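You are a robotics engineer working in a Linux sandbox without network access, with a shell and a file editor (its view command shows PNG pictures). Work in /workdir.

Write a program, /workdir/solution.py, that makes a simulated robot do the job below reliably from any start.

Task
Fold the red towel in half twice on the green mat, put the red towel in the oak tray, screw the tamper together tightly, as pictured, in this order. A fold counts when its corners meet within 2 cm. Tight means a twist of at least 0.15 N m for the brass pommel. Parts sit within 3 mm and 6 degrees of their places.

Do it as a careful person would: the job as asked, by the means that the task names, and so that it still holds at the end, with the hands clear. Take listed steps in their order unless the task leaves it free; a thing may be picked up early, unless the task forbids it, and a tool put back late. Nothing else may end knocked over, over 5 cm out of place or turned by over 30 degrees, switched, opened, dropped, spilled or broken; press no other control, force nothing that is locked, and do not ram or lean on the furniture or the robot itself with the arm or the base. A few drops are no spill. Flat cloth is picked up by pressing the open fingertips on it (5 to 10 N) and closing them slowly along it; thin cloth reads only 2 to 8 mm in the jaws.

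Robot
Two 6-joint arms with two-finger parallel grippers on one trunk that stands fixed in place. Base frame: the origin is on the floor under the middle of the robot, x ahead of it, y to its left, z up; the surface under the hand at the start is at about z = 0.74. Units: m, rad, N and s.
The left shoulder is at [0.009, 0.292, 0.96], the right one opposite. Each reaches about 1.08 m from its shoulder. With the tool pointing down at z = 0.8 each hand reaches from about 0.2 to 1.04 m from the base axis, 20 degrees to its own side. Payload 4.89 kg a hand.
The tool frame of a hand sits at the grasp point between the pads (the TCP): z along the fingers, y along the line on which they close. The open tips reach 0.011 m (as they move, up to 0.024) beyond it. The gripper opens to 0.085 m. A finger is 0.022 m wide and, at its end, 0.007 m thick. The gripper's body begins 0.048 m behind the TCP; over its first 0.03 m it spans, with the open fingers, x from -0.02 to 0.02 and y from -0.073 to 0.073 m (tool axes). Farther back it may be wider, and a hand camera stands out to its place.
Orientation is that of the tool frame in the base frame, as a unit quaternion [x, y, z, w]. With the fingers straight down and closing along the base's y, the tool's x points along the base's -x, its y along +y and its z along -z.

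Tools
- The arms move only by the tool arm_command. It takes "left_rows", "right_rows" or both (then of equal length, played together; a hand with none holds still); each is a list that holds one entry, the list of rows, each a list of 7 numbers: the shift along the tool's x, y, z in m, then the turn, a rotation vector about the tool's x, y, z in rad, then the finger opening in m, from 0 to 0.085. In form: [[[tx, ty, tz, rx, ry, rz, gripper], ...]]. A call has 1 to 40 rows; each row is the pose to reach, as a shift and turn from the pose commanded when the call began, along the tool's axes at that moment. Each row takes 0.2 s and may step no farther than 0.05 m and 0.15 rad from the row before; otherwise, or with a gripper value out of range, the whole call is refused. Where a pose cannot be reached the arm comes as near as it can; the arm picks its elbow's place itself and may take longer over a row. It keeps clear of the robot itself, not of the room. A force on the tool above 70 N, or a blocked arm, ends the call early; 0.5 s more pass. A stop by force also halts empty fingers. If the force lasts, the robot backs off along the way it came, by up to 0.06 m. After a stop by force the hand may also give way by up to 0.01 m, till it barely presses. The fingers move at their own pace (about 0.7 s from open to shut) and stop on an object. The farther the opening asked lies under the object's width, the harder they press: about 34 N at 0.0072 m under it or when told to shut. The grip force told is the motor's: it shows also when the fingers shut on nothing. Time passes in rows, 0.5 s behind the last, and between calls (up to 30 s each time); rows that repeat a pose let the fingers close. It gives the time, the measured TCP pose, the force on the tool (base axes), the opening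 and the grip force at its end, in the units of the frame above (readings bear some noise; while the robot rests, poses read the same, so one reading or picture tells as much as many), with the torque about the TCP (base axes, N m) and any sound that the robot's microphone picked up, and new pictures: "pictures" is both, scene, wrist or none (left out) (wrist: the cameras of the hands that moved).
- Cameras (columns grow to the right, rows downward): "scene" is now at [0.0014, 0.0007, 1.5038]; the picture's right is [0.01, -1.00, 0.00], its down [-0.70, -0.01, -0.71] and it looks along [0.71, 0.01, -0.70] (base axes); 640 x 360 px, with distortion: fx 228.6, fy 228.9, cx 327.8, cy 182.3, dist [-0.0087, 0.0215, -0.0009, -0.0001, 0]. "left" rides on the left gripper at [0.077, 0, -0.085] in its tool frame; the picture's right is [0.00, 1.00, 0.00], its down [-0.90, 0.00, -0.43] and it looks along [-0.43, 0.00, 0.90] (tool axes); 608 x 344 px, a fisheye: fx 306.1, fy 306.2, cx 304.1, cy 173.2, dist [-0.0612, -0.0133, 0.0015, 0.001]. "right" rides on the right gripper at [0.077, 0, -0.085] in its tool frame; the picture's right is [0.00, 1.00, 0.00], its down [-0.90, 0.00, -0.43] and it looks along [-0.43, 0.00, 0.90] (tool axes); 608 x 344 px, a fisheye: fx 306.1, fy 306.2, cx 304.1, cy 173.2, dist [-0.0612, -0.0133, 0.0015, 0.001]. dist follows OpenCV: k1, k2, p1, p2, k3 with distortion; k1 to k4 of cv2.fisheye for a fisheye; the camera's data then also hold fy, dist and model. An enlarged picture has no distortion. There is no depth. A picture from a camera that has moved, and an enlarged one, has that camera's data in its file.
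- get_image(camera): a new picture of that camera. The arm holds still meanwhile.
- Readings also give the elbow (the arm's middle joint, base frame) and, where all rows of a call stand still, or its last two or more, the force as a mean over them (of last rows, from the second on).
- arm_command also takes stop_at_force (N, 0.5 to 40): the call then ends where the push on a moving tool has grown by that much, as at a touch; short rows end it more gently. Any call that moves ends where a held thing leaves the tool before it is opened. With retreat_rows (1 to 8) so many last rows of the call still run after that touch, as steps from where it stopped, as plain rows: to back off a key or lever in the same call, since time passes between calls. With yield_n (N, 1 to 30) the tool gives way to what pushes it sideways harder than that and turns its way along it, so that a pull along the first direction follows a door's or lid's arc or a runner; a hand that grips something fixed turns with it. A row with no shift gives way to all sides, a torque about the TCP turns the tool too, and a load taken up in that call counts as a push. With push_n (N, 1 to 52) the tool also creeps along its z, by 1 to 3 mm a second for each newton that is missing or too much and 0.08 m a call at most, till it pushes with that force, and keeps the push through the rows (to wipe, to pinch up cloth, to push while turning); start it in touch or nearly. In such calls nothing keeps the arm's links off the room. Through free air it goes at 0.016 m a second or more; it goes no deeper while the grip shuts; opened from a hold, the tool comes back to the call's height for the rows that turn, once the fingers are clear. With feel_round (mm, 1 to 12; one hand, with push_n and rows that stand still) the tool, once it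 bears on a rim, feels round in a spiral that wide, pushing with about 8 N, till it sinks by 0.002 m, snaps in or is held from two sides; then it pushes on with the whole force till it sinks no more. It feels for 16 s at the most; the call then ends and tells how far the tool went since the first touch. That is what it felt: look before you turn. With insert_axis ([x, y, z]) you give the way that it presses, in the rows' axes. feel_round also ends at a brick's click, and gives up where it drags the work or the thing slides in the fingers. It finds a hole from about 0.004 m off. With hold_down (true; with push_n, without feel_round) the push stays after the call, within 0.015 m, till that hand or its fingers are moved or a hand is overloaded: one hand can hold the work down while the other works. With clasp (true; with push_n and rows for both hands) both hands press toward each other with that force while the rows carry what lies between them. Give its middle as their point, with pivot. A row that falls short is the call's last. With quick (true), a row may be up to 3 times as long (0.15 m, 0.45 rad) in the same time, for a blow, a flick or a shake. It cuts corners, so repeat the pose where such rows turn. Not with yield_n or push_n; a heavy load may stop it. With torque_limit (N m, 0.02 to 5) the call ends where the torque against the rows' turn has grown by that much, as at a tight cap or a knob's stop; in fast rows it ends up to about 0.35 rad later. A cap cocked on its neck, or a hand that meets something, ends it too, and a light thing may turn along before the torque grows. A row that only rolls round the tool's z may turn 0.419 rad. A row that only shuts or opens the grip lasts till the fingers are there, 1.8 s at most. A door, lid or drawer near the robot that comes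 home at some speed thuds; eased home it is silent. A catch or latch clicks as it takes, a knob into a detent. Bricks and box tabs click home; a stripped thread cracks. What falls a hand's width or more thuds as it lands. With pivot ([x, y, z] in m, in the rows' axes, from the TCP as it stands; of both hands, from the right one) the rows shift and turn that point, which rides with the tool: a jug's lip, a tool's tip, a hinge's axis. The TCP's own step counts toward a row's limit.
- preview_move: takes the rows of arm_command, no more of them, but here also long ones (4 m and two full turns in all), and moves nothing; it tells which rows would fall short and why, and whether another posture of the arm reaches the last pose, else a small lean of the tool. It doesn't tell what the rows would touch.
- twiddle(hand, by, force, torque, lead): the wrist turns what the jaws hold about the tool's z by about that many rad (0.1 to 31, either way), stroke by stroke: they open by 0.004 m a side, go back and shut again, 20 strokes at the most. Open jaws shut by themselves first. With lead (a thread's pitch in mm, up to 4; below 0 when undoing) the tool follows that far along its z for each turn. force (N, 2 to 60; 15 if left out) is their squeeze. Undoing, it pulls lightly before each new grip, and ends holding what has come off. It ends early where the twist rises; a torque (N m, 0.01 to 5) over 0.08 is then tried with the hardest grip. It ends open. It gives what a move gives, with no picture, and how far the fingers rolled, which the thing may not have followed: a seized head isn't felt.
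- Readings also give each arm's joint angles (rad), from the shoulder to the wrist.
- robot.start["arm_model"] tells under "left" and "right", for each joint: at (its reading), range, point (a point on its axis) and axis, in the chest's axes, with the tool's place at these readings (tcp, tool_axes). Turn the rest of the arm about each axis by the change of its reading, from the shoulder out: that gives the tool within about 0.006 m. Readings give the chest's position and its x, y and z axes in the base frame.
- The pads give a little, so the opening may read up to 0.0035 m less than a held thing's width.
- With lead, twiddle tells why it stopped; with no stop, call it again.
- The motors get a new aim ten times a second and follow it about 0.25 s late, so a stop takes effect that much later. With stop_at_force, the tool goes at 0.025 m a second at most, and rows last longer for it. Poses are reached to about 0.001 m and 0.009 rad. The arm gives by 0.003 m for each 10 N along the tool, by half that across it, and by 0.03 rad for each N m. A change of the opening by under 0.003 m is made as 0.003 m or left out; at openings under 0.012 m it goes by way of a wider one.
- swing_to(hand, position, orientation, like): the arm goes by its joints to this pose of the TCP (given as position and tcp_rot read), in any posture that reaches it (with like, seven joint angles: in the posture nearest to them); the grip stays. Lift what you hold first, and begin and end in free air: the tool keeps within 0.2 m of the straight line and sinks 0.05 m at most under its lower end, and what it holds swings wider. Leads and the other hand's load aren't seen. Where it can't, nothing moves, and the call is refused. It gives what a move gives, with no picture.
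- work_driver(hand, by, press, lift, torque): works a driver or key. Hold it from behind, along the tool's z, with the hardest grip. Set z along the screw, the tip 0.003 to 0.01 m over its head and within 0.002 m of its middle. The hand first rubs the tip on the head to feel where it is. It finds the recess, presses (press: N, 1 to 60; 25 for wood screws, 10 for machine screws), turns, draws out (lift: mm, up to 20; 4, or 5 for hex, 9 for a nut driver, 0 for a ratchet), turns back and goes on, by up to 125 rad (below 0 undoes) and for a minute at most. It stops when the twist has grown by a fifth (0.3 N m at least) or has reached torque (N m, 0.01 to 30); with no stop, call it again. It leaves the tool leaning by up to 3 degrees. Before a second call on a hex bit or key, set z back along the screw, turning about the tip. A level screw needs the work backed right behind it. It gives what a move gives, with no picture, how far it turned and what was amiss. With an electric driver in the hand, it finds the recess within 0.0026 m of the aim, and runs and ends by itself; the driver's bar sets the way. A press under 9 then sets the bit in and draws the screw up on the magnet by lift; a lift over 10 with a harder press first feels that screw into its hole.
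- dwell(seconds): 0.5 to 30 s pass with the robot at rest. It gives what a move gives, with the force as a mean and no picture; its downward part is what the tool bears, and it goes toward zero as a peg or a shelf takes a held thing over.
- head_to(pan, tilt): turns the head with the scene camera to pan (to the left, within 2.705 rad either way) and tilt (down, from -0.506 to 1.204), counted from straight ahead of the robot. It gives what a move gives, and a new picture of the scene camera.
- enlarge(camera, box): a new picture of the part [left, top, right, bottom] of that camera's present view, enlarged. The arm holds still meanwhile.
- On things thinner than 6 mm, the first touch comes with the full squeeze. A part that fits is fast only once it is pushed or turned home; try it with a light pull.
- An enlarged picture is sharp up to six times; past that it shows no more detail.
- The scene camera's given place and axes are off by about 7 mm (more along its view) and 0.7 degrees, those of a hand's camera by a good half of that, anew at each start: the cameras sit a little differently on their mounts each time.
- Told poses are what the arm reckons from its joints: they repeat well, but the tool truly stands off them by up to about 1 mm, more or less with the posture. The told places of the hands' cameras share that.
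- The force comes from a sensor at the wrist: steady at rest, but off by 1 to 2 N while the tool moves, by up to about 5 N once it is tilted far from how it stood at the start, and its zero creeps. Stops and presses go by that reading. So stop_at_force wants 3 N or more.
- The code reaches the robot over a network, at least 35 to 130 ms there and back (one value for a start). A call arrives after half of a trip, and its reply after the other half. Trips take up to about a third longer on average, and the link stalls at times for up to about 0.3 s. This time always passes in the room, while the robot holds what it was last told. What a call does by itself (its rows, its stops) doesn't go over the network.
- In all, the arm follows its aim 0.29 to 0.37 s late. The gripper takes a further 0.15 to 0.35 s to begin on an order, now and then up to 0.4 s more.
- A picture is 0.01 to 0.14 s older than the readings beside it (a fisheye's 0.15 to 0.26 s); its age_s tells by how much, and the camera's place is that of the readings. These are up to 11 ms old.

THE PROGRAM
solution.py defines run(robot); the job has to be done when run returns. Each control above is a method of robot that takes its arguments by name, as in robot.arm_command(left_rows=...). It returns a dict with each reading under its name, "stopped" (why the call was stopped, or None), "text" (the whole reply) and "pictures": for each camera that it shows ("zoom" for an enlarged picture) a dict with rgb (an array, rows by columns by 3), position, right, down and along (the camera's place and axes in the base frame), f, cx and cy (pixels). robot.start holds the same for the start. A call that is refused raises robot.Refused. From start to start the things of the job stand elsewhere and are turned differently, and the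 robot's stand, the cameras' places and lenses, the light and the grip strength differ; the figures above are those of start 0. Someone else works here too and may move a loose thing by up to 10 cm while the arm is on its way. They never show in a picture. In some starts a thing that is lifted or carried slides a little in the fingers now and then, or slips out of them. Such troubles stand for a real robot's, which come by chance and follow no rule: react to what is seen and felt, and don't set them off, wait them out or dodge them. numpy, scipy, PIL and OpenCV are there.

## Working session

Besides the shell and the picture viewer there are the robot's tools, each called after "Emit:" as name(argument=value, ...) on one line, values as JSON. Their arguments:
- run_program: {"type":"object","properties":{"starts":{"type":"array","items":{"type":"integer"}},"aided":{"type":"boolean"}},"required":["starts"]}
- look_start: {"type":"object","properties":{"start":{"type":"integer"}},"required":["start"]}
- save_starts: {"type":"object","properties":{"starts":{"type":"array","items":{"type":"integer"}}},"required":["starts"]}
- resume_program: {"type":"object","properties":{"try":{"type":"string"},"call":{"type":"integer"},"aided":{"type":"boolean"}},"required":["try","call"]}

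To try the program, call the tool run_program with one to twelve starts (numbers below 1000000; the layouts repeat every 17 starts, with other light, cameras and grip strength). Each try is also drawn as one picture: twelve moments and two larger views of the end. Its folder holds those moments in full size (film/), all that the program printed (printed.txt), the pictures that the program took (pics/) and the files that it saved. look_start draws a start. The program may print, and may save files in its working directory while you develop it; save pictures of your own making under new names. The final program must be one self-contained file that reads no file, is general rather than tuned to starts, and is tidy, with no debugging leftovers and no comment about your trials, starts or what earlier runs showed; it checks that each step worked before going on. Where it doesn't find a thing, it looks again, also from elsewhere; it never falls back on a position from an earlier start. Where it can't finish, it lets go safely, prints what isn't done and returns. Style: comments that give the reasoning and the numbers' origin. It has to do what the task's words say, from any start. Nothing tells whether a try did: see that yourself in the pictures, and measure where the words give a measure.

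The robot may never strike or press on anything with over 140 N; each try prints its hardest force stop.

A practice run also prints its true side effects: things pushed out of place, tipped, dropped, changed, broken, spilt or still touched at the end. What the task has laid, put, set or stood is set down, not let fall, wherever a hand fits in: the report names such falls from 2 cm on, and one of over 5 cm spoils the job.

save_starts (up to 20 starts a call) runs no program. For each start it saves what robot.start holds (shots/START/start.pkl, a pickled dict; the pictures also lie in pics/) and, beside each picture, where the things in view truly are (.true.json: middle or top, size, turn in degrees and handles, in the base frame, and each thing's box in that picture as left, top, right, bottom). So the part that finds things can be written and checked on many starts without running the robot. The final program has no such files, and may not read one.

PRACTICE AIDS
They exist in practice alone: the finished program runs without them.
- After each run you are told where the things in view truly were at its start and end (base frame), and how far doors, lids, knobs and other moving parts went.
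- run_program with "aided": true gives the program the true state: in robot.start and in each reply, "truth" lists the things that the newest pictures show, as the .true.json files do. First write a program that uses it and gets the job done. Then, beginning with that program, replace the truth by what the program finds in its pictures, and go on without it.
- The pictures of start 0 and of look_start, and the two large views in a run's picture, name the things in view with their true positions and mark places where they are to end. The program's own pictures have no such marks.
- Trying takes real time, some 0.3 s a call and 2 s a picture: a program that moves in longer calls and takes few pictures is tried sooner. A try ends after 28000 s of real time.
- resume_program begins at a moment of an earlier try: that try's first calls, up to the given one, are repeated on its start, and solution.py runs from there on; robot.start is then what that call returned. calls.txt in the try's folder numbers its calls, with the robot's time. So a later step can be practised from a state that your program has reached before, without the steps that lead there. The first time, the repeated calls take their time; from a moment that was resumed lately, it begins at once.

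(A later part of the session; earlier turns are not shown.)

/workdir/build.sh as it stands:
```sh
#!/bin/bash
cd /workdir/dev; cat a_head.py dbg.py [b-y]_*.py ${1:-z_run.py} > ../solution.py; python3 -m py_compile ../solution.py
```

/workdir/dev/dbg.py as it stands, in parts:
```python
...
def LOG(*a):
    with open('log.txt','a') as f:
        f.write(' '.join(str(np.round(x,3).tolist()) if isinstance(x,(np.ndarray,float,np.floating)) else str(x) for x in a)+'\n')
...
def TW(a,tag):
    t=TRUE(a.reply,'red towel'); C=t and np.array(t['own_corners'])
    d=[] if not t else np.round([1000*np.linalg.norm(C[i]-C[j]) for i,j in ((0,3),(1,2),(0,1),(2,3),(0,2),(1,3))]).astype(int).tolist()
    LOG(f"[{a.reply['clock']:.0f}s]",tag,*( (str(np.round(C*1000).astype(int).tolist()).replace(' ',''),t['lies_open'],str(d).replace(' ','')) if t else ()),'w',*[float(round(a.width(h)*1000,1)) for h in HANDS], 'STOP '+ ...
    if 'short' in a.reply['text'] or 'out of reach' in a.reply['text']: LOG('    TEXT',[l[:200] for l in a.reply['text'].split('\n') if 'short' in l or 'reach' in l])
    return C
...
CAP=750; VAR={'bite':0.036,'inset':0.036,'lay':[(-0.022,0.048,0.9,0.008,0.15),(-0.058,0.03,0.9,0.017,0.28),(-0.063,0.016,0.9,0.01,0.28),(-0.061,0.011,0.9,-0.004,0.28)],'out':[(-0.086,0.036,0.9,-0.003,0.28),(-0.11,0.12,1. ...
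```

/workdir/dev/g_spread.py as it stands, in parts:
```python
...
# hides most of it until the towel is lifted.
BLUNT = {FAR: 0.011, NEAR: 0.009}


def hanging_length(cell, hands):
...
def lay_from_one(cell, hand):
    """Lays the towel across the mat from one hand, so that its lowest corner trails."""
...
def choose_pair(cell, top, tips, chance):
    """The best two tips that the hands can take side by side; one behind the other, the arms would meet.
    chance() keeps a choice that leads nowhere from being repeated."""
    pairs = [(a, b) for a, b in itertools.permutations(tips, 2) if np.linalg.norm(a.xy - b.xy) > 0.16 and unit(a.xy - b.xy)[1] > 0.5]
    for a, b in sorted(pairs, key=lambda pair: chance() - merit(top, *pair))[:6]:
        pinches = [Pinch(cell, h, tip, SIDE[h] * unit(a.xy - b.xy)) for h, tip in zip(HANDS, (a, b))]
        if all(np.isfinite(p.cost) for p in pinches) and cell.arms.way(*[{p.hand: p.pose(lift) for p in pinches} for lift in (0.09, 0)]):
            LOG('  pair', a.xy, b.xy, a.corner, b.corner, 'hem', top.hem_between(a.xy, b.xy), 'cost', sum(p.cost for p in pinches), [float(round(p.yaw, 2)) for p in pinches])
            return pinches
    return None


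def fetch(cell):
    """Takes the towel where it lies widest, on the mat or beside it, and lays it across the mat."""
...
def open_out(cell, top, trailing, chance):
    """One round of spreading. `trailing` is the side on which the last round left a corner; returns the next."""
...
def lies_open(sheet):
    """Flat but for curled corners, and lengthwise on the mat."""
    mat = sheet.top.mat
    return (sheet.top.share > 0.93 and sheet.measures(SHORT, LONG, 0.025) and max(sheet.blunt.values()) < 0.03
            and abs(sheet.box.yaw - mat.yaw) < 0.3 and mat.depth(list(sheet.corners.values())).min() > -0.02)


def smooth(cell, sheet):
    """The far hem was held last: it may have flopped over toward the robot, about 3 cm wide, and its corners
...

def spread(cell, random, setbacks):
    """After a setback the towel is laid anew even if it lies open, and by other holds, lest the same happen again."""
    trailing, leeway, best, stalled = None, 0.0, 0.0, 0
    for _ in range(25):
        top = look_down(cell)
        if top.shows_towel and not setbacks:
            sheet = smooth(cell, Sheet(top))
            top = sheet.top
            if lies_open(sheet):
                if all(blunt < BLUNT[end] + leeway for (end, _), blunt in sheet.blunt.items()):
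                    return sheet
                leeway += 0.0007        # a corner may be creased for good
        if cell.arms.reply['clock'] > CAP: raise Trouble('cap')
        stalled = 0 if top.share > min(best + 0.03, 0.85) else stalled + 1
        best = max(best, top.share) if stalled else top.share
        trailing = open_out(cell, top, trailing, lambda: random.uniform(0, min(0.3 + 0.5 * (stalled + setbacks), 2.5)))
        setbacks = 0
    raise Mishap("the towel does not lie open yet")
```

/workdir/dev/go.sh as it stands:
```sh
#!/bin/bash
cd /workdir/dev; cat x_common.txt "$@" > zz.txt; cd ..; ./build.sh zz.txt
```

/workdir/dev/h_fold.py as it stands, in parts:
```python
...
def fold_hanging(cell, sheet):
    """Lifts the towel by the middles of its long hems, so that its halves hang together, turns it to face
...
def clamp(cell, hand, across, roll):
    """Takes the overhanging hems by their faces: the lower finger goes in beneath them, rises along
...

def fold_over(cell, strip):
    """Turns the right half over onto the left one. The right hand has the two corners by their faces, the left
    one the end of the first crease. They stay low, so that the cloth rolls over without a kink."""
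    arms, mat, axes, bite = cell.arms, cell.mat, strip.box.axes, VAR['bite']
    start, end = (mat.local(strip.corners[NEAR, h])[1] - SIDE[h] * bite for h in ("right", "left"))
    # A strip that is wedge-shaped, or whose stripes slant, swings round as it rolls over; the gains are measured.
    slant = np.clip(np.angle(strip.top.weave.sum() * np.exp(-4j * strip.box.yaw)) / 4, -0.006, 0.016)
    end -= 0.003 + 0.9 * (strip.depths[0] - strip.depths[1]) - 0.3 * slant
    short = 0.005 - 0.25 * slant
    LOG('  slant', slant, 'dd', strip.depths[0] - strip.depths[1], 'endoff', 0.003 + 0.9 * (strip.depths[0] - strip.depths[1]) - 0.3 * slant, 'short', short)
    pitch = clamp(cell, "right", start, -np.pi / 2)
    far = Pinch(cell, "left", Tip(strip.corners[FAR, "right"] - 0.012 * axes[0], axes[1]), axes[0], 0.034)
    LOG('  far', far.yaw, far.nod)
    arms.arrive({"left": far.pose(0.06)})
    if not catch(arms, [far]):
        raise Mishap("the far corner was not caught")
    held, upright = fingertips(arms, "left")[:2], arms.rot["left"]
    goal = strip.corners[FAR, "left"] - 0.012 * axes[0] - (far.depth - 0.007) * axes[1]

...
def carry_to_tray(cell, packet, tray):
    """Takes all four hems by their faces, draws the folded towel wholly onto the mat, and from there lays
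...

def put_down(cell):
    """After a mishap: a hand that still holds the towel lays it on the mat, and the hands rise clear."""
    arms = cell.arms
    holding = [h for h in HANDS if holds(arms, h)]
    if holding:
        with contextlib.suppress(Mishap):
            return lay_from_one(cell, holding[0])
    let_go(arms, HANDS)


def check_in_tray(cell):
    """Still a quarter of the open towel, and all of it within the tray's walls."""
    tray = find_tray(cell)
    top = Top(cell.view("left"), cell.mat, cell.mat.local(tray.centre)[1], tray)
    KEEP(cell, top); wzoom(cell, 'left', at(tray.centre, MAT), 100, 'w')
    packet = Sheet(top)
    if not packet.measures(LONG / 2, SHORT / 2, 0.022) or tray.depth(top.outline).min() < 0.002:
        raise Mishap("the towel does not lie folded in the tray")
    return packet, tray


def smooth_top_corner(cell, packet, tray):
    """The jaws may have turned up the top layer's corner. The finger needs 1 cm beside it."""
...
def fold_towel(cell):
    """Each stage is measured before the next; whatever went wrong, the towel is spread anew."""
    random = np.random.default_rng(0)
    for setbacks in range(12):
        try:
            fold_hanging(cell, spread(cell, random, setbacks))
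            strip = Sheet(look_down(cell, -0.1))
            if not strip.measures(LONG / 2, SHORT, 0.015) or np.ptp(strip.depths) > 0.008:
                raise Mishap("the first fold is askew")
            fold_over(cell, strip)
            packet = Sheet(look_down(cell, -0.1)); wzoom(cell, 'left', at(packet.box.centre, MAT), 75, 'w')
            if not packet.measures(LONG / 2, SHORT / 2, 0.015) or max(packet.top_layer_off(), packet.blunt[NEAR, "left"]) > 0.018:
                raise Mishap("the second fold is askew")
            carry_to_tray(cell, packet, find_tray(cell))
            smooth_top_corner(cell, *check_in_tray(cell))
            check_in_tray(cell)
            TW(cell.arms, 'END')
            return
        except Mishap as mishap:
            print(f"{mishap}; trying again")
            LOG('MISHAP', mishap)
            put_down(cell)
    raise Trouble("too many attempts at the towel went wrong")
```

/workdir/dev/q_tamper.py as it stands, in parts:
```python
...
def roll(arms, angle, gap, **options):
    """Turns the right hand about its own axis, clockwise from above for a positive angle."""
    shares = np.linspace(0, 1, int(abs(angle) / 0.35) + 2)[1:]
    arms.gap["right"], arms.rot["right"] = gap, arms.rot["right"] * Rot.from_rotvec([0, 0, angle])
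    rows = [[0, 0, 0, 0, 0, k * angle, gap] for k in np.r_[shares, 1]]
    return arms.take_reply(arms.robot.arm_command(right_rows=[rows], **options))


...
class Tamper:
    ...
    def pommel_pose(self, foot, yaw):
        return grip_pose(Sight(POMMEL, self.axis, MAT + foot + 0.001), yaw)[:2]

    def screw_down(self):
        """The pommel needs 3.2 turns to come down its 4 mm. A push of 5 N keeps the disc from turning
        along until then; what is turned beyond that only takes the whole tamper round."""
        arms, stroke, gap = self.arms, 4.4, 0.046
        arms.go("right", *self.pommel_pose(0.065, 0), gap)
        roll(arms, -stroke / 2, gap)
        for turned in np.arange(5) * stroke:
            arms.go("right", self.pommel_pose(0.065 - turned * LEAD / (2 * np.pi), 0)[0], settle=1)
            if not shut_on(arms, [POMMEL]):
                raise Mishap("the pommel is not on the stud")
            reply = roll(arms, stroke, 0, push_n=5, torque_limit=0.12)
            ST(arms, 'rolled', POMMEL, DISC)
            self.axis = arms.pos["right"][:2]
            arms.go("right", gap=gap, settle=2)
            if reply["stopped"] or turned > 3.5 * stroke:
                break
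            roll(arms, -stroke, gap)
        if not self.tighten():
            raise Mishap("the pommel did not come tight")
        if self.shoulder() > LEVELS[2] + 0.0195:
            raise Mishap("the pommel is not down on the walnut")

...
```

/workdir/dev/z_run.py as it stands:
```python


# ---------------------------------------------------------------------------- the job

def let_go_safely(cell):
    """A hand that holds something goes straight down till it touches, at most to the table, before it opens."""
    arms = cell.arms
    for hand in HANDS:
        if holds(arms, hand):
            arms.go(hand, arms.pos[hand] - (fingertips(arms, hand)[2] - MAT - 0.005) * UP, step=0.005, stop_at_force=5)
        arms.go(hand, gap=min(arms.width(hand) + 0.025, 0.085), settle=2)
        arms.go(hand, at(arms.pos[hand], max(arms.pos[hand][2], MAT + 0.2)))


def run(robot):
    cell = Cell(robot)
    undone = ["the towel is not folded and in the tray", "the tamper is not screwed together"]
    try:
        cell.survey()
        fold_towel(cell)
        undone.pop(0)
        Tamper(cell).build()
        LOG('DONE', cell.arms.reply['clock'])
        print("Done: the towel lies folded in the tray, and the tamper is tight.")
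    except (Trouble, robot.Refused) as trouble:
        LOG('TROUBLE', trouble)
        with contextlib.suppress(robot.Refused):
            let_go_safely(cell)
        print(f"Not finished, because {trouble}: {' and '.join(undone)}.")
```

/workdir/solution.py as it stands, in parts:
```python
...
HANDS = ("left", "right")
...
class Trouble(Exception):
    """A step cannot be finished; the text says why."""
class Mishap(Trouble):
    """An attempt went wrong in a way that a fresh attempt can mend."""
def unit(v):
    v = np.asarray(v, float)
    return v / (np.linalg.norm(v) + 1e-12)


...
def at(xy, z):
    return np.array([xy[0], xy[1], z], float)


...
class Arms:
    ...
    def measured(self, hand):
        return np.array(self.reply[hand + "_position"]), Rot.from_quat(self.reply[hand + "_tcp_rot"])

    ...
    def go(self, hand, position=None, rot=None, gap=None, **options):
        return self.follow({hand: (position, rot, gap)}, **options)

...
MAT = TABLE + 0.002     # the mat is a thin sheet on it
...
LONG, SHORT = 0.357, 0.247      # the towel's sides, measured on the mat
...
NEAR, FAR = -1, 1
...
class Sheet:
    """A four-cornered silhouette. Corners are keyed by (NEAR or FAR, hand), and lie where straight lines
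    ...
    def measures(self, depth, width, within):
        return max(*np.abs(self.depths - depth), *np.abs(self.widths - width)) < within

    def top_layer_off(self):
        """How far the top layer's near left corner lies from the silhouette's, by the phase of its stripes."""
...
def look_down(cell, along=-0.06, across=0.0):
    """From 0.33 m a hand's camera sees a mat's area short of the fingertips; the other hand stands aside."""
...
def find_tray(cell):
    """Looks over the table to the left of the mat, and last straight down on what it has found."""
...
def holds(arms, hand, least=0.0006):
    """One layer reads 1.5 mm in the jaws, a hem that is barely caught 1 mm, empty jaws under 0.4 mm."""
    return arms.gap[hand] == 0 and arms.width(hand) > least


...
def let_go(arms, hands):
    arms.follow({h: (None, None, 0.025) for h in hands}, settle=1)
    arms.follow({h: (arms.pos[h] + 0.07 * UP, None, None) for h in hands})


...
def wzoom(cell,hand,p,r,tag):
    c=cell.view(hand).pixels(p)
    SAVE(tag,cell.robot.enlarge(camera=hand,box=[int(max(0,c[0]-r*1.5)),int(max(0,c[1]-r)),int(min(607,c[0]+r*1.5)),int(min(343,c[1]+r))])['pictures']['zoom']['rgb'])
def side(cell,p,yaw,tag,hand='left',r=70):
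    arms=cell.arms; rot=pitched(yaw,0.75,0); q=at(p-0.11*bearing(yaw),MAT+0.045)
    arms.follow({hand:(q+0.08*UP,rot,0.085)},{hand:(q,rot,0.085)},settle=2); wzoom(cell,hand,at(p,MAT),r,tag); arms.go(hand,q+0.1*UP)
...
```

```bash
cd /workdir/dev; grep -h -B3 -A3 "other arm" ../runs/081_start193/log.txt | cut -c1-260 | head -30; echo ....; grep -n -i -B12 -A8 "HARDSTOP" ../runs/086_start201/log.txt | cut -c1-260 | tail -50; echo ....; grep -n -B6 -A6 "HARDSTOP" ../runs/086_start205/log.txt | cut -c1-260 | head -40
```

```text
[394s] look [[945,-159,744],[959,184,743],[718,206,743],[702,-147,746]] 0.98 [243,242,343,353,430,419] w 85.1 39.9 
  sheet 0.99 box [247, 362] -0.05 d [242, 249] w [359, 350] [719, 207] 2 [699, -150] 4 [961, 186] 4 [948, -163] 6
  ridges [(-0.05, 0.35), (-0.05, 0.28)]
   preview: right hand would fall short: row 8 (row 8: the arm would meet the other arm; short by 0.011 m and 0.017 rad; another posture of the arm reaches the la
   preview: right hand would fall short: row 14 (row 14: the arm would meet the other arm; short by 0.011 m and 0.017 rad; another posture of the arm reaches the 
   preview: left hand would fall short: row 12, 13, 14 (row 12: the arm would meet the other arm; short by 0.014 m and 0.017 rad; another posture of the arm reach
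   preview: right hand would fall short: row 11 (row 11: the arm would meet the other arm; short by 0.006 m and 0.017 rad; another posture of the arm reaches the 
   preview: right hand would fall short: row 20 (row 20: the arm would meet the other arm; short by 0.007 m and 0.017 rad; another posture of the arm reaches the 
   preview: left hand would fall short: row 19, 20 (row 19: the arm would meet the other arm; short by 0.004 m and 0.0 rad; another posture of the arm reaches the
MISHAP the hands could not get there
[411s] look [[945,-159,744],[959,184,743],[718,206,743],[702,-147,746]] 0.98 [243,242,343,353,430,419] w 84.7 39.9 
  sheet 0.991 box [249, 361] -0.05 d [243, 248] w [359, 350] [719, 207] 2 [699, -151] 4 [962, 186] 4 [947, -164] 3
--
[426s] look [[946,-160,743],[960,182,743],[718,206,743],[702,-147,746]] 0.98 [244,243,342,353,431,418] w 85.1 39.9 
  sheet 0.992 box [249, 361] -0.05 d [243, 249] w [359, 346] [719, 207] 2 [699, -151] 4 [962, 183] 3 [948, -163] 3
  ridges [(-0.05, 0.35), (-0.05, 0.28)]
   preview: right hand would fall short: row 8 (row 8: the arm would meet the other arm; short by 0.022 m and 0.017 rad; another posture of the arm reaches the la
   preview: right hand would fall short: row 14 (row 14: the arm would meet the other arm; short by 0.013 m and 0.017 rad; another posture of the arm reaches the 
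   preview: left hand would fall short: row 12, 13, 14 (row 12: the arm would meet the other arm; short by 0.018 m and 0.017 rad; another posture of the arm reach
   preview: right hand would fall short: row 11 (row 11: the arm would meet the other arm; short by 0.007 m and 0.017 rad; another posture of the arm reaches the 
   preview: right hand would fall short: row 20 (row 20: the arm would meet the other arm; short by 0.007 m and 0.017 rad; another posture of the arm reaches the 
   preview: left hand would fall short: row 19, 20 (row 19: the arm would meet the other arm; short by 0.012 m and 0.017 rad; another posture of the arm reaches t
MISHAP the hands could not get there
[440s] look [[946,-160,743],[960,182,743],[718,206,743],[702,-147,746]] 0.98 [244,243,342,353,431,418] w 84.7 39.9 
  sheet 0.997 box [250, 362] -0.05 d [244, 250] w [360, 348] [719, 207] 3 [699, -152] 5 [962, 183] 3 [949, -165] 4
--
[455s] look [[946,-159,743],[960,181,743],[718,206,743],[702,-147,746]] 0.99 [244,243,340,353,430,417] w 85.1 39.9 
  sheet 0.996 box [250, 361] -0.05 d [245, 249] w [359, 346] [719, 208] 2 [699, -150] 5 [963, 182] 3 [949, -162] 3
  ridges [(-0.05, 0.35), (-0.05, 0.28)]
   preview: right hand would fall short: row 8 (row 8: the arm would meet the other arm; short by 0.009 m and 0.0 rad; another posture of the arm reaches the last
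....
254-[1174s/2570] centred [683, -56, 789] w 32.8 Fz -0.1 Tz 0.0 t grip [0, -1, -29] -176 tilt 0 
255-[1182s/2585] on: short 0.2 miss [0.2 0.4 0. ] [766, 42, 814] w 32.4 Fz 0.0 Tz 0.01 t grip [0, 0, -29] -178 tilt 0 g disc [0, 0, -35] 88 tilt 0 
256-[1192s/2599] shoulder 62.1 [765, 43, 828] w 21.6 Fz 0.5 Tz 0.0 g disc [0, -1, -48] 88 tilt 0 collar [0, 0, -66] 55 tilt 0 t grip [0, -1, -42] -178 tilt 0 
257-   over pommel U0.80 e2 U0.55 e250 U0.12 e426 tilt 0
258-   near pommel U0.71 e1 tilt 0
259-[1216s/2631] gripped [858, -343, 764] w 32.4 Fz 2.6 Tz 0.01 pommel [1, 0, -15] 149 tilt 0 
260-[1222s/2642] set down [683, -56, 766] w 32.4 Fz 0.0 Tz 0.01 pommel [1, 0, -15] 144 tilt 0 
261-   near pommel U0.85 e1 tilt 0
262-[1238s/2659] gripped [684, -57, 766] w 34.1 Fz 0.4 Tz 0.01 pommel [0, 1, -15] 144 tilt 0 
263-[1246s/2669] centred [683, -57, 766] w 32.4 Fz -0.0 Tz 0.0 pommel [0, 0, -15] 144 tilt 0 
264-[1252s/2679] on: short -0.2 miss [-0.5  0.6  0. ] [765, 42, 831] w 32.4 Fz 0.2 Tz 0.01 pommel [0, 0, -15] 144 tilt 0 g disc [0, 0, -52] 88 tilt 0 
265-[1261s/2689] shoulder 82.1 [765, 43, 848] w 22.0 Fz 0.2 Tz 0.01 g disc [0, -1, -69] 88 tilt 0 collar [0, -1, -86] 55 tilt 0 t grip [0, -1, -63] -178 tilt 0 pommel [0, -1, -32] 144 tilt 0 
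266:HARDSTOP 1264.2 stopped in row 1 (right hand): the force on the tool passed its limit at 70 N (the readings are from after the stop); the commanded pose is now the me
267-[1275s/2711] rolled [765, 43, 831] w 34.1 Fz 3.2 Tz 0.02 pommel [0, -1, -16] -108 tilt 0 g disc [0, -1, -52] 87 tilt 0 
268-[1288s/2729] rolled [765, 43, 831] w 34.1 Fz 4.5 Tz 0.01 pommel [1, 0, -17] 0 tilt 0 g disc [1, 0, -52] 85 tilt 0 
269-[1302s/2750] rolled [765, 43, 830] w 34.1 Fz 5.4 Tz 0.01 pommel [0, 0, -17] 108 tilt 0 g disc [0, 0, -51] 85 tilt 0 
270-[1316s/2771] rolled [765, 43, 829] w 34.1 Fz 3.5 Tz 0.01 pommel [0, 0, -17] -145 tilt 0 g disc [0, 0, -50] 85 tilt 0 
271-[1329s/2789] rolled [765, 42, 828] w 34.1 Fz 0.0 Tz 0.01 pommel [1, 0, -16] 92 tilt 0 g disc [1, 0, -49] 44 tilt 0 
272-stopped: the twist at the wrist rose to the torque asked for
273-[1371s/2850] tightened [766, 42, 867] w 60.5 Fz -0.9 Tz -0.01 pommel [1, -1, -55] 81 tilt 0 g disc [1, -1, -88] 43 tilt 0 collar [1, -1, -105] 10 tilt 0 
274-[1377s/2858] shoulder 78.3 [765, 42, 844] w 22.4 Fz 0.3 Tz 0.01 g disc [2, -2, -65] 43 tilt 0 collar [2, -2, -82] 10 tilt 0 t grip [2, -2, -59] 136 tilt 0 pommel [2, -2, -32] 81 tilt 0 
....
198-MISHAP the second fold is askew
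199-[683s] look [[654,128,731],[674,143,746],[639,116,743],[656,131,730]] 0.27 [4,44,29,26,23,27] w 85.2 40.3 
200-  pair [0.801, 0.156] [0.703, 0.015] 0.698 0.0 hem 0.0 cost 0.785 [-0.31, 2.51]
201-  refine left [0.801, 0.156] [0.806, 0.149] yaw -0.314 nod 0.0
202-  refine right [0.703, 0.015] [0.683, 0.022] yaw 2.51 nod 0.0
203-[696s] pinched [[656,123,731],[674,142,746],[644,115,754],[653,118,744]] 0.22 [14,41,30,14,27,32] w 2.4 3.1 
204:HARDSTOP 698.5 stopped in row 8 (right hand): the force on the tool passed its limit at 80 N (the readings are from after the stop) (hand on the other arm); the comm
205-[698s] STOPPED [[680,54,856],[712,51,841],[676,86,885],[683,80,889]] 0.2 [42,67,35,10,43,63] w 2.4 3.1 STOP stopped in row 8 (right hand): the force on the tool passed its limit at 80 N (the readings are from
206-MISHAP a hand was stopped while it carried the towel
207-  one hand left
208-[706s] hangs [[807,-182,928],[828,-124,917],[834,-84,1031],[841,-59,1048]] 0.13 [175,121,63,31,145,147] w 2.4 40.3 
209-  length 0.249
210-[714s] look [[767,-118,761],[823,-123,746],[807,55,743],[789,78,747]] 0.43 [198,179,58,29,178,204] w 85.2 40.3 
```

```bash
cd /workdir/dev; cat corners.py; echo ----; cat rounds.py; echo ----; cat accept.py; echo; echo ----; cat carry2.py; tail -30 ../runs/086_start206/log.txt | cut -c1-200
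```

```text
import re,sys,ast,numpy as np,itertools
names=['NL','NR','FL','FR']
def md(C,k): return int(max(np.linalg.norm((a-b)[:k]) for a,b in itertools.combinations(C,2)))
for d in sys.argv[1:]:
    L=open(d+'/log.txt').read().split('\n'); st=None
    for l in L:
        m=re.match(r'\[\d+s\] ([a-zA-Z ]+) (\[\[.*?\]\])',l)
        if m: tag,C=m[1],np.array(ast.literal_eval(m[2]))
        if m2:=re.match(r'\s+sheet .* (\[.*?\]) (\d+) (\[.*?\]) (\d+) (\[.*?\]) (\d+) (\[.*?\]) (\d+)$',l):
            sheet=[(np.array(ast.literal_eval(m2[2*k+1])),int(m2[2*k+2])) for k in range(4)]
            if st: st['looks'].append(C[st['ids']])
        if 'ridges' in l:
            ids=[int(np.linalg.norm(C[:,:2]-p,axis=1).argmin()) for p,_ in sheet]
            st=dict(ids=ids,looks=[],txt=' '.join(f"{n}{'*' if i%2 else ' '}b{b:<2d}z{C[i,2]-743:<2d}" for n,i,(p,b) in zip(names,ids,sheet)))
        if st and (l.startswith('MISHAP') or (m and tag=='END')):
            out=''
            for k,S in enumerate(st['looks'][:4]):
                if k==0: out+=f" | f1 N{int(np.linalg.norm((S[0]-S[1])[:2])):2d} F{int(np.linalg.norm((S[2]-S[3])[:2])):2d}"
                else:
                    off=np.linalg.norm(S[:,:2]-np.median(S[:,:2],0),axis=1).astype(int)
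                    out+=f" | {md(S,2):2d}/{md(S,3):2d} o{off.tolist()} z{(S[:,2]-S[:,2].min()).tolist()}".replace(', ',',')
            print(f"{d[5:].replace('start',''):8s}",st['txt'],out,'' if l[0]=='[' else l[-16:]); st=None
----
import sys,re
for d in sys.argv[1:]:
    out=[]
    for l in open(d+'/log.txt'):
        if m:=re.match(r'\s+sheet (\S+) .* d \[(\d+), (\d+)\] w \[(\d+), (\d+)\] \[.*?\] (\d+) \[.*?\] (\d+) \[.*?\] (\d+) \[.*?\] (\d+)',l):
            g=m.groups(); out.append(f'{float(g[0])*100:.0f}'+(f'({",".join(g[5:])})' if float(g[0])>0.9 else ''))
        elif 'ironed' in l: out.append('i')
        elif m:=re.match(r'\s+span (\S+) length (\S+)',l): out.append(f'<{float(m[1])*100:.0f}/{float(m[2])*100:.0f}>')
        elif 'one hand' in l: out.append('ONE')
        elif l.startswith('MISHAP'): out.append('!'+l[7:].strip()[-18:].replace(' ','_'))
        elif 'ridges' in l: out.append('FOLD')
        elif l.startswith('DONE'): out.append('DONE')
    print(d[-9:],' '.join(out))
----
import re,sys,ast,numpy as np,itertools
def md(C,k=2): return int(max(np.linalg.norm((a-b)[:k]) for a,b in itertools.combinations(C,2)))
rows=[]
for d in sys.argv[1:]:
    try: L=open(d+'/log.txt').read().split('\n')
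    except: continue
    st=None
    for l in L:
        m=re.match(r'\[\d+s\] ([a-zA-Z ]+) (\[\[.*?\]\])',l)
        if m: tag,C=m[1],np.array(ast.literal_eval(m[2]))
        if m2:=re.match(r'\s+sheet (\S+) box (\[.*?\]) (\S+) d (\[.*?\]) w (\[.*?\]) (\[.*?\]) (\d+) (\[.*?\]) (\d+) (\[.*?\]) (\d+) (\[.*?\]) (\d+)$',l):
            sh=dict(box=ast.literal_eval(m2[2]),d=ast.literal_eval(m2[4]),w=ast.literal_eval(m2[5]),p=[np.array(ast.literal_eval(m2[2*k+6])) for k in range(4)],b=[int(m2[2*k+7]) for k in range(4)],C=C)
            if st: st['s'].append(sh)
        if 'ridges' in l:
            ids=[int(np.linalg.norm(C[:,:2]-p,axis=1).argmin()) for p in sh['p']]
            st=dict(run=d[5:].replace('start',''),ids=ids,s=[sh],top=None,slant=None)
        if st and (m3:=re.match(r'\s+top layer (\[.*\])',l)) and st['top'] is None: st['top']=ast.literal_eval(m3[1])
        if st and (m3:=re.match(r'\s+slant (\S+)',l)): st['slant']=float(m3[1])
        if st and (l.startswith('MISHAP') or (m and tag=='END')):
            st['end']='END' if l[0]=='[' else l[-12:]
            if len(st['s'])>=3: rows.append(st)
            st=None
rows.sort(key=lambda r:md(r['s'][2]['C']))
for r in rows:
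    s0,s1,s2=r['s'][:3]; S=s2['C'][r['ids']]; o=(S[:,:2]-np.median(S[:,:2],0)).astype(int)
    S1=s1['C'][r['ids']]
    print(f"{r['run']:8s} {md(s2['C']):2d}>",'/'.join(f"{md(s['C']):2d}" for s in r['s'][3:]).ljust(6),'b0',s0['b'],'| st d',s1['d'],'w',s1['w'],'b',s1['b'][:2],'sh',(S1[0]-S1[1])[:2].tolist(),(S1[2]-S1[3])[:2].tolist(),'| pk d',s2['d'],'w',s2['w'],'b',s2['b'][0],'top',r['top'] and [int(v) for v in r['top']],r['end'][-6:])

----
import sys,re,ast,numpy as np,itertools
for d in sys.argv[1:]:
    L=open(d+'/log.txt').read().split('\n'); S=[]
    for l in L:
        if m:=re.match(r'\[\d+s\] (look|clamped|hangs|laid|open|shut|over tray|free|ironed|combed|low) (\[\[.*?\]\])',l): S.append((m[1],np.array(ast.literal_eval(m[2]))))
    for i in range(len(S)-1):
        if S[i][0]=='clamped' and S[i+1][0]=='hangs':
            order=np.argsort(S[i][1][:,2]); out=[]
            # bottom layer: lowest when free
            seq=S[i:]; n=next((k for k,(t,_) in enumerate(seq) if t=='ironed'),len(seq)-1); seq=seq[:n+1][:12]
            fr=[C for t,C in seq if t=='free']; b=np.argmin(fr[0][:,2]) if fr else order[0]
            for t,C in seq:
                if t=='look': continue
                o=np.delete(C,b,0).mean(0); out.append(t[:2]+'%3d,%3d,%3d'%tuple(C[b]-o))
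            print(d[5:8],d[-3:],b,'|'.join(out),'md',int(max(np.linalg.norm((a-b)[:2]) for a,b in itertools.combinations(seq[-1][1],2))))
  pair [0.76, 0.082] [0.983, -0.169] 1.0 0.0 hem 0.619 cost 0.708 [-1.67, 1.11]
  refine left [0.76, 0.082] [0.761, 0.082] yaw -1.667 nod 0.0
  refine right [0.983, -0.169] None yaw 1.111 nod 0.28
MISHAP the towel is not where it was
[117s] look [[761,83,743],[966,-155,772],[916,-6,743],[904,187,744]] 0.4 [177,160,315,193,179,349] w 85.1 39.5 
  pair [0.76, 0.081] [0.983, -0.17] 1.0 0.0 hem 0.621 cost 0.712 [-1.65, 1.09]
  refine left [0.76, 0.081] [0.761, 0.082] yaw -1.646 nod 0.0
  refine right [0.983, -0.17] None yaw 1.093 nod 0.28
MISHAP the towel is not where it was
[127s] look [[761,83,743],[966,-155,772],[916,-6,743],[904,187,744]] 0.4 [177,160,315,193,179,349] w 84.7 39.5 
  pair [0.76, 0.081] [0.983, -0.169] 1.0 0.0 hem 0.641 cost 0.699 [-1.64, 1.13]
  refine left [0.76, 0.081] [0.761, 0.082] yaw -1.644 nod 0.0
  refine right [0.983, -0.169] None yaw 1.131 nod 0.28
MISHAP the towel is not where it was
[138s] look [[761,83,743],[966,-155,772],[916,-6,743],[904,187,744]] 0.4 [177,160,315,193,179,349] w 85.1 39.5 
  pair [0.76, 0.082] [0.984, -0.169] 1.0 0.0 hem 0.627 cost 0.709 [-1.66, 1.11]
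  refine left [0.76, 0.082] [0.761, 0.082] yaw -1.657 nod 0.0
  refine right [0.984, -0.169] None yaw 1.106 nod 0.28
MISHAP the towel is not where it was
[148s] look [[761,83,743],[966,-155,772],[916,-6,743],[904,187,744]] 0.4 [177,160,315,193,179,349] w 85.1 39.5 
  pair [0.759, 0.082] [0.984, -0.168] 1.0 0.0 hem 0.675 cost 0.698 [-1.66, 1.14]
  refine left [0.759, 0.082] [0.761, 0.082] yaw -1.659 nod 0.0
  refine right [0.984, -0.168] None yaw 1.143 nod 0.28
MISHAP the towel is not where it was
[158s] look [[761,83,743],[966,-155,772],[916,-6,743],[904,187,744]] 0.4 [177,160,315,193,179,349] w 85.1 39.5 
  pair [0.759, 0.081] [0.983, -0.169] 1.0 0.0 hem 0.624 cost 0.709 [-1.65, 1.1]
  refine left [0.759, 0.081] [0.761, 0.081] yaw -1.649 nod 0.0
  refine right [0.983, -0.169] None yaw 1.103 nod 0.28
MISHAP the towel is not where it was
TROUBLE too many attempts at the towel went wrong
```

```bash
cd /workdir/dev; python3 - <<'E'
def sub(f,a,b):
    s=open(f).read(); assert s.count(a)==1,(f,a,s.count(a)); open(f,'w').write(s.replace(a,b))
sub('q_tamper.py','''        arms.go("right", *self.pommel_pose(0.065, 0), gap)
        roll(arms, -stroke / 2, gap)
''','''        roll(arms, -stroke / 2, gap)
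''')
sub('g_spread.py','''    """The best two tips that the hands can take side by side; one behind the other, the arms would meet.
    chance() keeps a choice that leads nowhere from being repeated."""
    pairs = [(a, b) for a, b in itertools.permutations(tips, 2) if np.linalg.norm(a.xy - b.xy) > 0.16 and unit(a.xy - b.xy)[1] > 0.5]
''','''    """The best two tips that the hands can take side by side. Closer together than a hand with its camera is wide,
    or one behind the other, the arms would meet. chance() keeps a choice that leads nowhere from being repeated."""
    pairs = [(a, b) for a, b in itertools.permutations(tips, 2)
             if np.linalg.norm(a.xy - b.xy) > 0.21 and a.xy[1] - b.xy[1] > max(0.15, np.linalg.norm(a.xy - b.xy) / 2)]
''')
s=open('g_spread.py').read(); a=s.index('def spread(cell')
s=s[:a]+'''def put_down(cell, mishap):
    """After a mishap: a hand that still holds the towel lays it on the mat, and the hands rise clear."""
    print(f"{mishap}; trying again")
    LOG('MISHAP', mishap)
    holding = [h for h in HANDS if holds(cell.arms, h)]
    if holding:
        with contextlib.suppress(Mishap):
            return lay_from_one(cell, holding[0])
    let_go(cell.arms, HANDS)


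def spread(cell, random, setbacks):
    """After a setback in folding the towel is laid anew even if it lies open, and by other holds, lest the same
    happen again. Where two tries in a row go wrong, one hand takes it by the middle for a wholly new lie."""
    trailing, leeway, best, stalled, mishaps = None, 0.0, 0.0, 0, 0
    while cell.arms.reply["clock"] < PATIENCE:
        try:
            top = look_down(cell)
            if top.shows_towel and not setbacks:
                sheet = smooth(cell, Sheet(top))
                top = sheet.top
                if lies_open(sheet):
                    if all(blunt < BLUNT[end] + leeway for (end, _), blunt in sheet.blunt.items()):
                        return sheet
                    leeway += 0.0007        # a corner may be creased for good
            if cell.arms.reply['clock'] > CAP: raise Trouble('cap')
            stalled = 0 if top.share > min(best + 0.03, 0.85) else stalled + 1
            best, whim = max(best, top.share) if stalled else top.share, min(0.3 + 0.5 * (stalled + setbacks), 2.5)
            trailing = fetch(cell) if mishaps % 3 == 2 else open_out(cell, top, trailing, lambda: random.uniform(0, whim))
            setbacks = mishaps = 0
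        except Mishap as mishap:
            put_down(cell, mishap)
            trailing, mishaps = None, mishaps + 1
    raise Trouble("the towel would not lie flat and folded in the time allowed")
'''
s=s.replace('''BLUNT = {FAR: 0.011, NEAR: 0.009}
''','''BLUNT = {FAR: 0.011, NEAR: 0.009}
PATIENCE = 3600     # s: spreading and folding take about five minutes, so this leaves room for ten attempts
''')
open('g_spread.py','w').write(s)

s=open('h_fold.py').read(); a=s.index('def put_down(cell):'); b=s.index('def check_in_tray')
s=s[:a]+s[b:]
a=s.index('    # A strip that is wedge-shaped'); b=s.index('    pitch = clamp(cell, "right"')
s=s[:a]+'''    # The half swings round as it rolls over if the strip is wedge-shaped, and to a side that depends on
    # which face of the cloth is up. The gains are measured.
    end -= 0.002 + 0.4 * (strip.depths[0] - strip.depths[1]) + 0.0049 * face
    short = 0.0033 + 0.0018 * face
    LOG('  face', face, 'dd', strip.depths[0] - strip.depths[1], 'endoff', 0.002 + 0.4 * (strip.depths[0] - strip.depths[1]) + 0.0049 * face, 'short', short)
'''+s[b:]
s=s.replace('def fold_over(cell, strip):','def fold_over(cell, strip, face):')
a=s.index('    for setbacks in range(12):')
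s=s[:a]+'''    for setbacks in itertools.count():
        sheet = spread(cell, random, setbacks)
        pattern = sheet.pattern()
        try:
            fold_hanging(cell, sheet)
            strip = Sheet(look_down(cell, -0.1))
            if not strip.measures(LONG / 2, SHORT, 0.015) or np.ptp(strip.depths) > 0.008:
                raise Mishap("the first fold is askew")
            fold_over(cell, strip, pattern.prod())
            packet = Sheet(look_down(cell, -0.1)); wzoom(cell, 'left', at(packet.box.centre, MAT), 75, 'w')
            if not packet.measures(LONG / 2, SHORT / 2, 0.015) or packet.top_layer_off(pattern) > 0.011 or packet.blunt[NEAR, "left"] > 0.018:
                raise Mishap("the second fold is askew")
            carry_to_tray(cell, packet, find_tray(cell))
            smooth_top_corner(cell, *check_in_tray(cell))
            check_in_tray(cell)
            TW(cell.arms, 'END')
            return
        except Mishap as mishap:
            put_down(cell, mishap)
'''
open('h_fold.py','w').write(s)
E
sed -i 's/^CAP=750/CAP=1000/' dbg.py; ./go.sh t_lib.txt z_run.py; python3 -m pyflakes ../solution.py 2>/dev/null | head
```

```text
(no output)
```

```bash
cd /workdir/dev; sed -i 's/CAP=520/CAP=750/' exp17.txt; ./go.sh exp17.txt; grep -n "CAP" ../solution.py
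```

```text
89:CAP=1000; VAR={'bite':0.036,'inset':0.036,'lay':[(-0.022,0.048,0.9,0.008,0.15),(-0.058,0.03,0.9,0.017,0.28),(-0.063,0.016,0.9,0.01,0.28),(-0.061,0.011,0.9,-0.004,0.28)],'out':[(-0.086,0.036,0.9,-0.003,0.28),(-0.11,0.12,1.1,0,0.2)]}
1060:            if cell.arms.reply['clock'] > CAP: raise Trouble('cap')
1943:    global CAP
1944:    CAP=750
```

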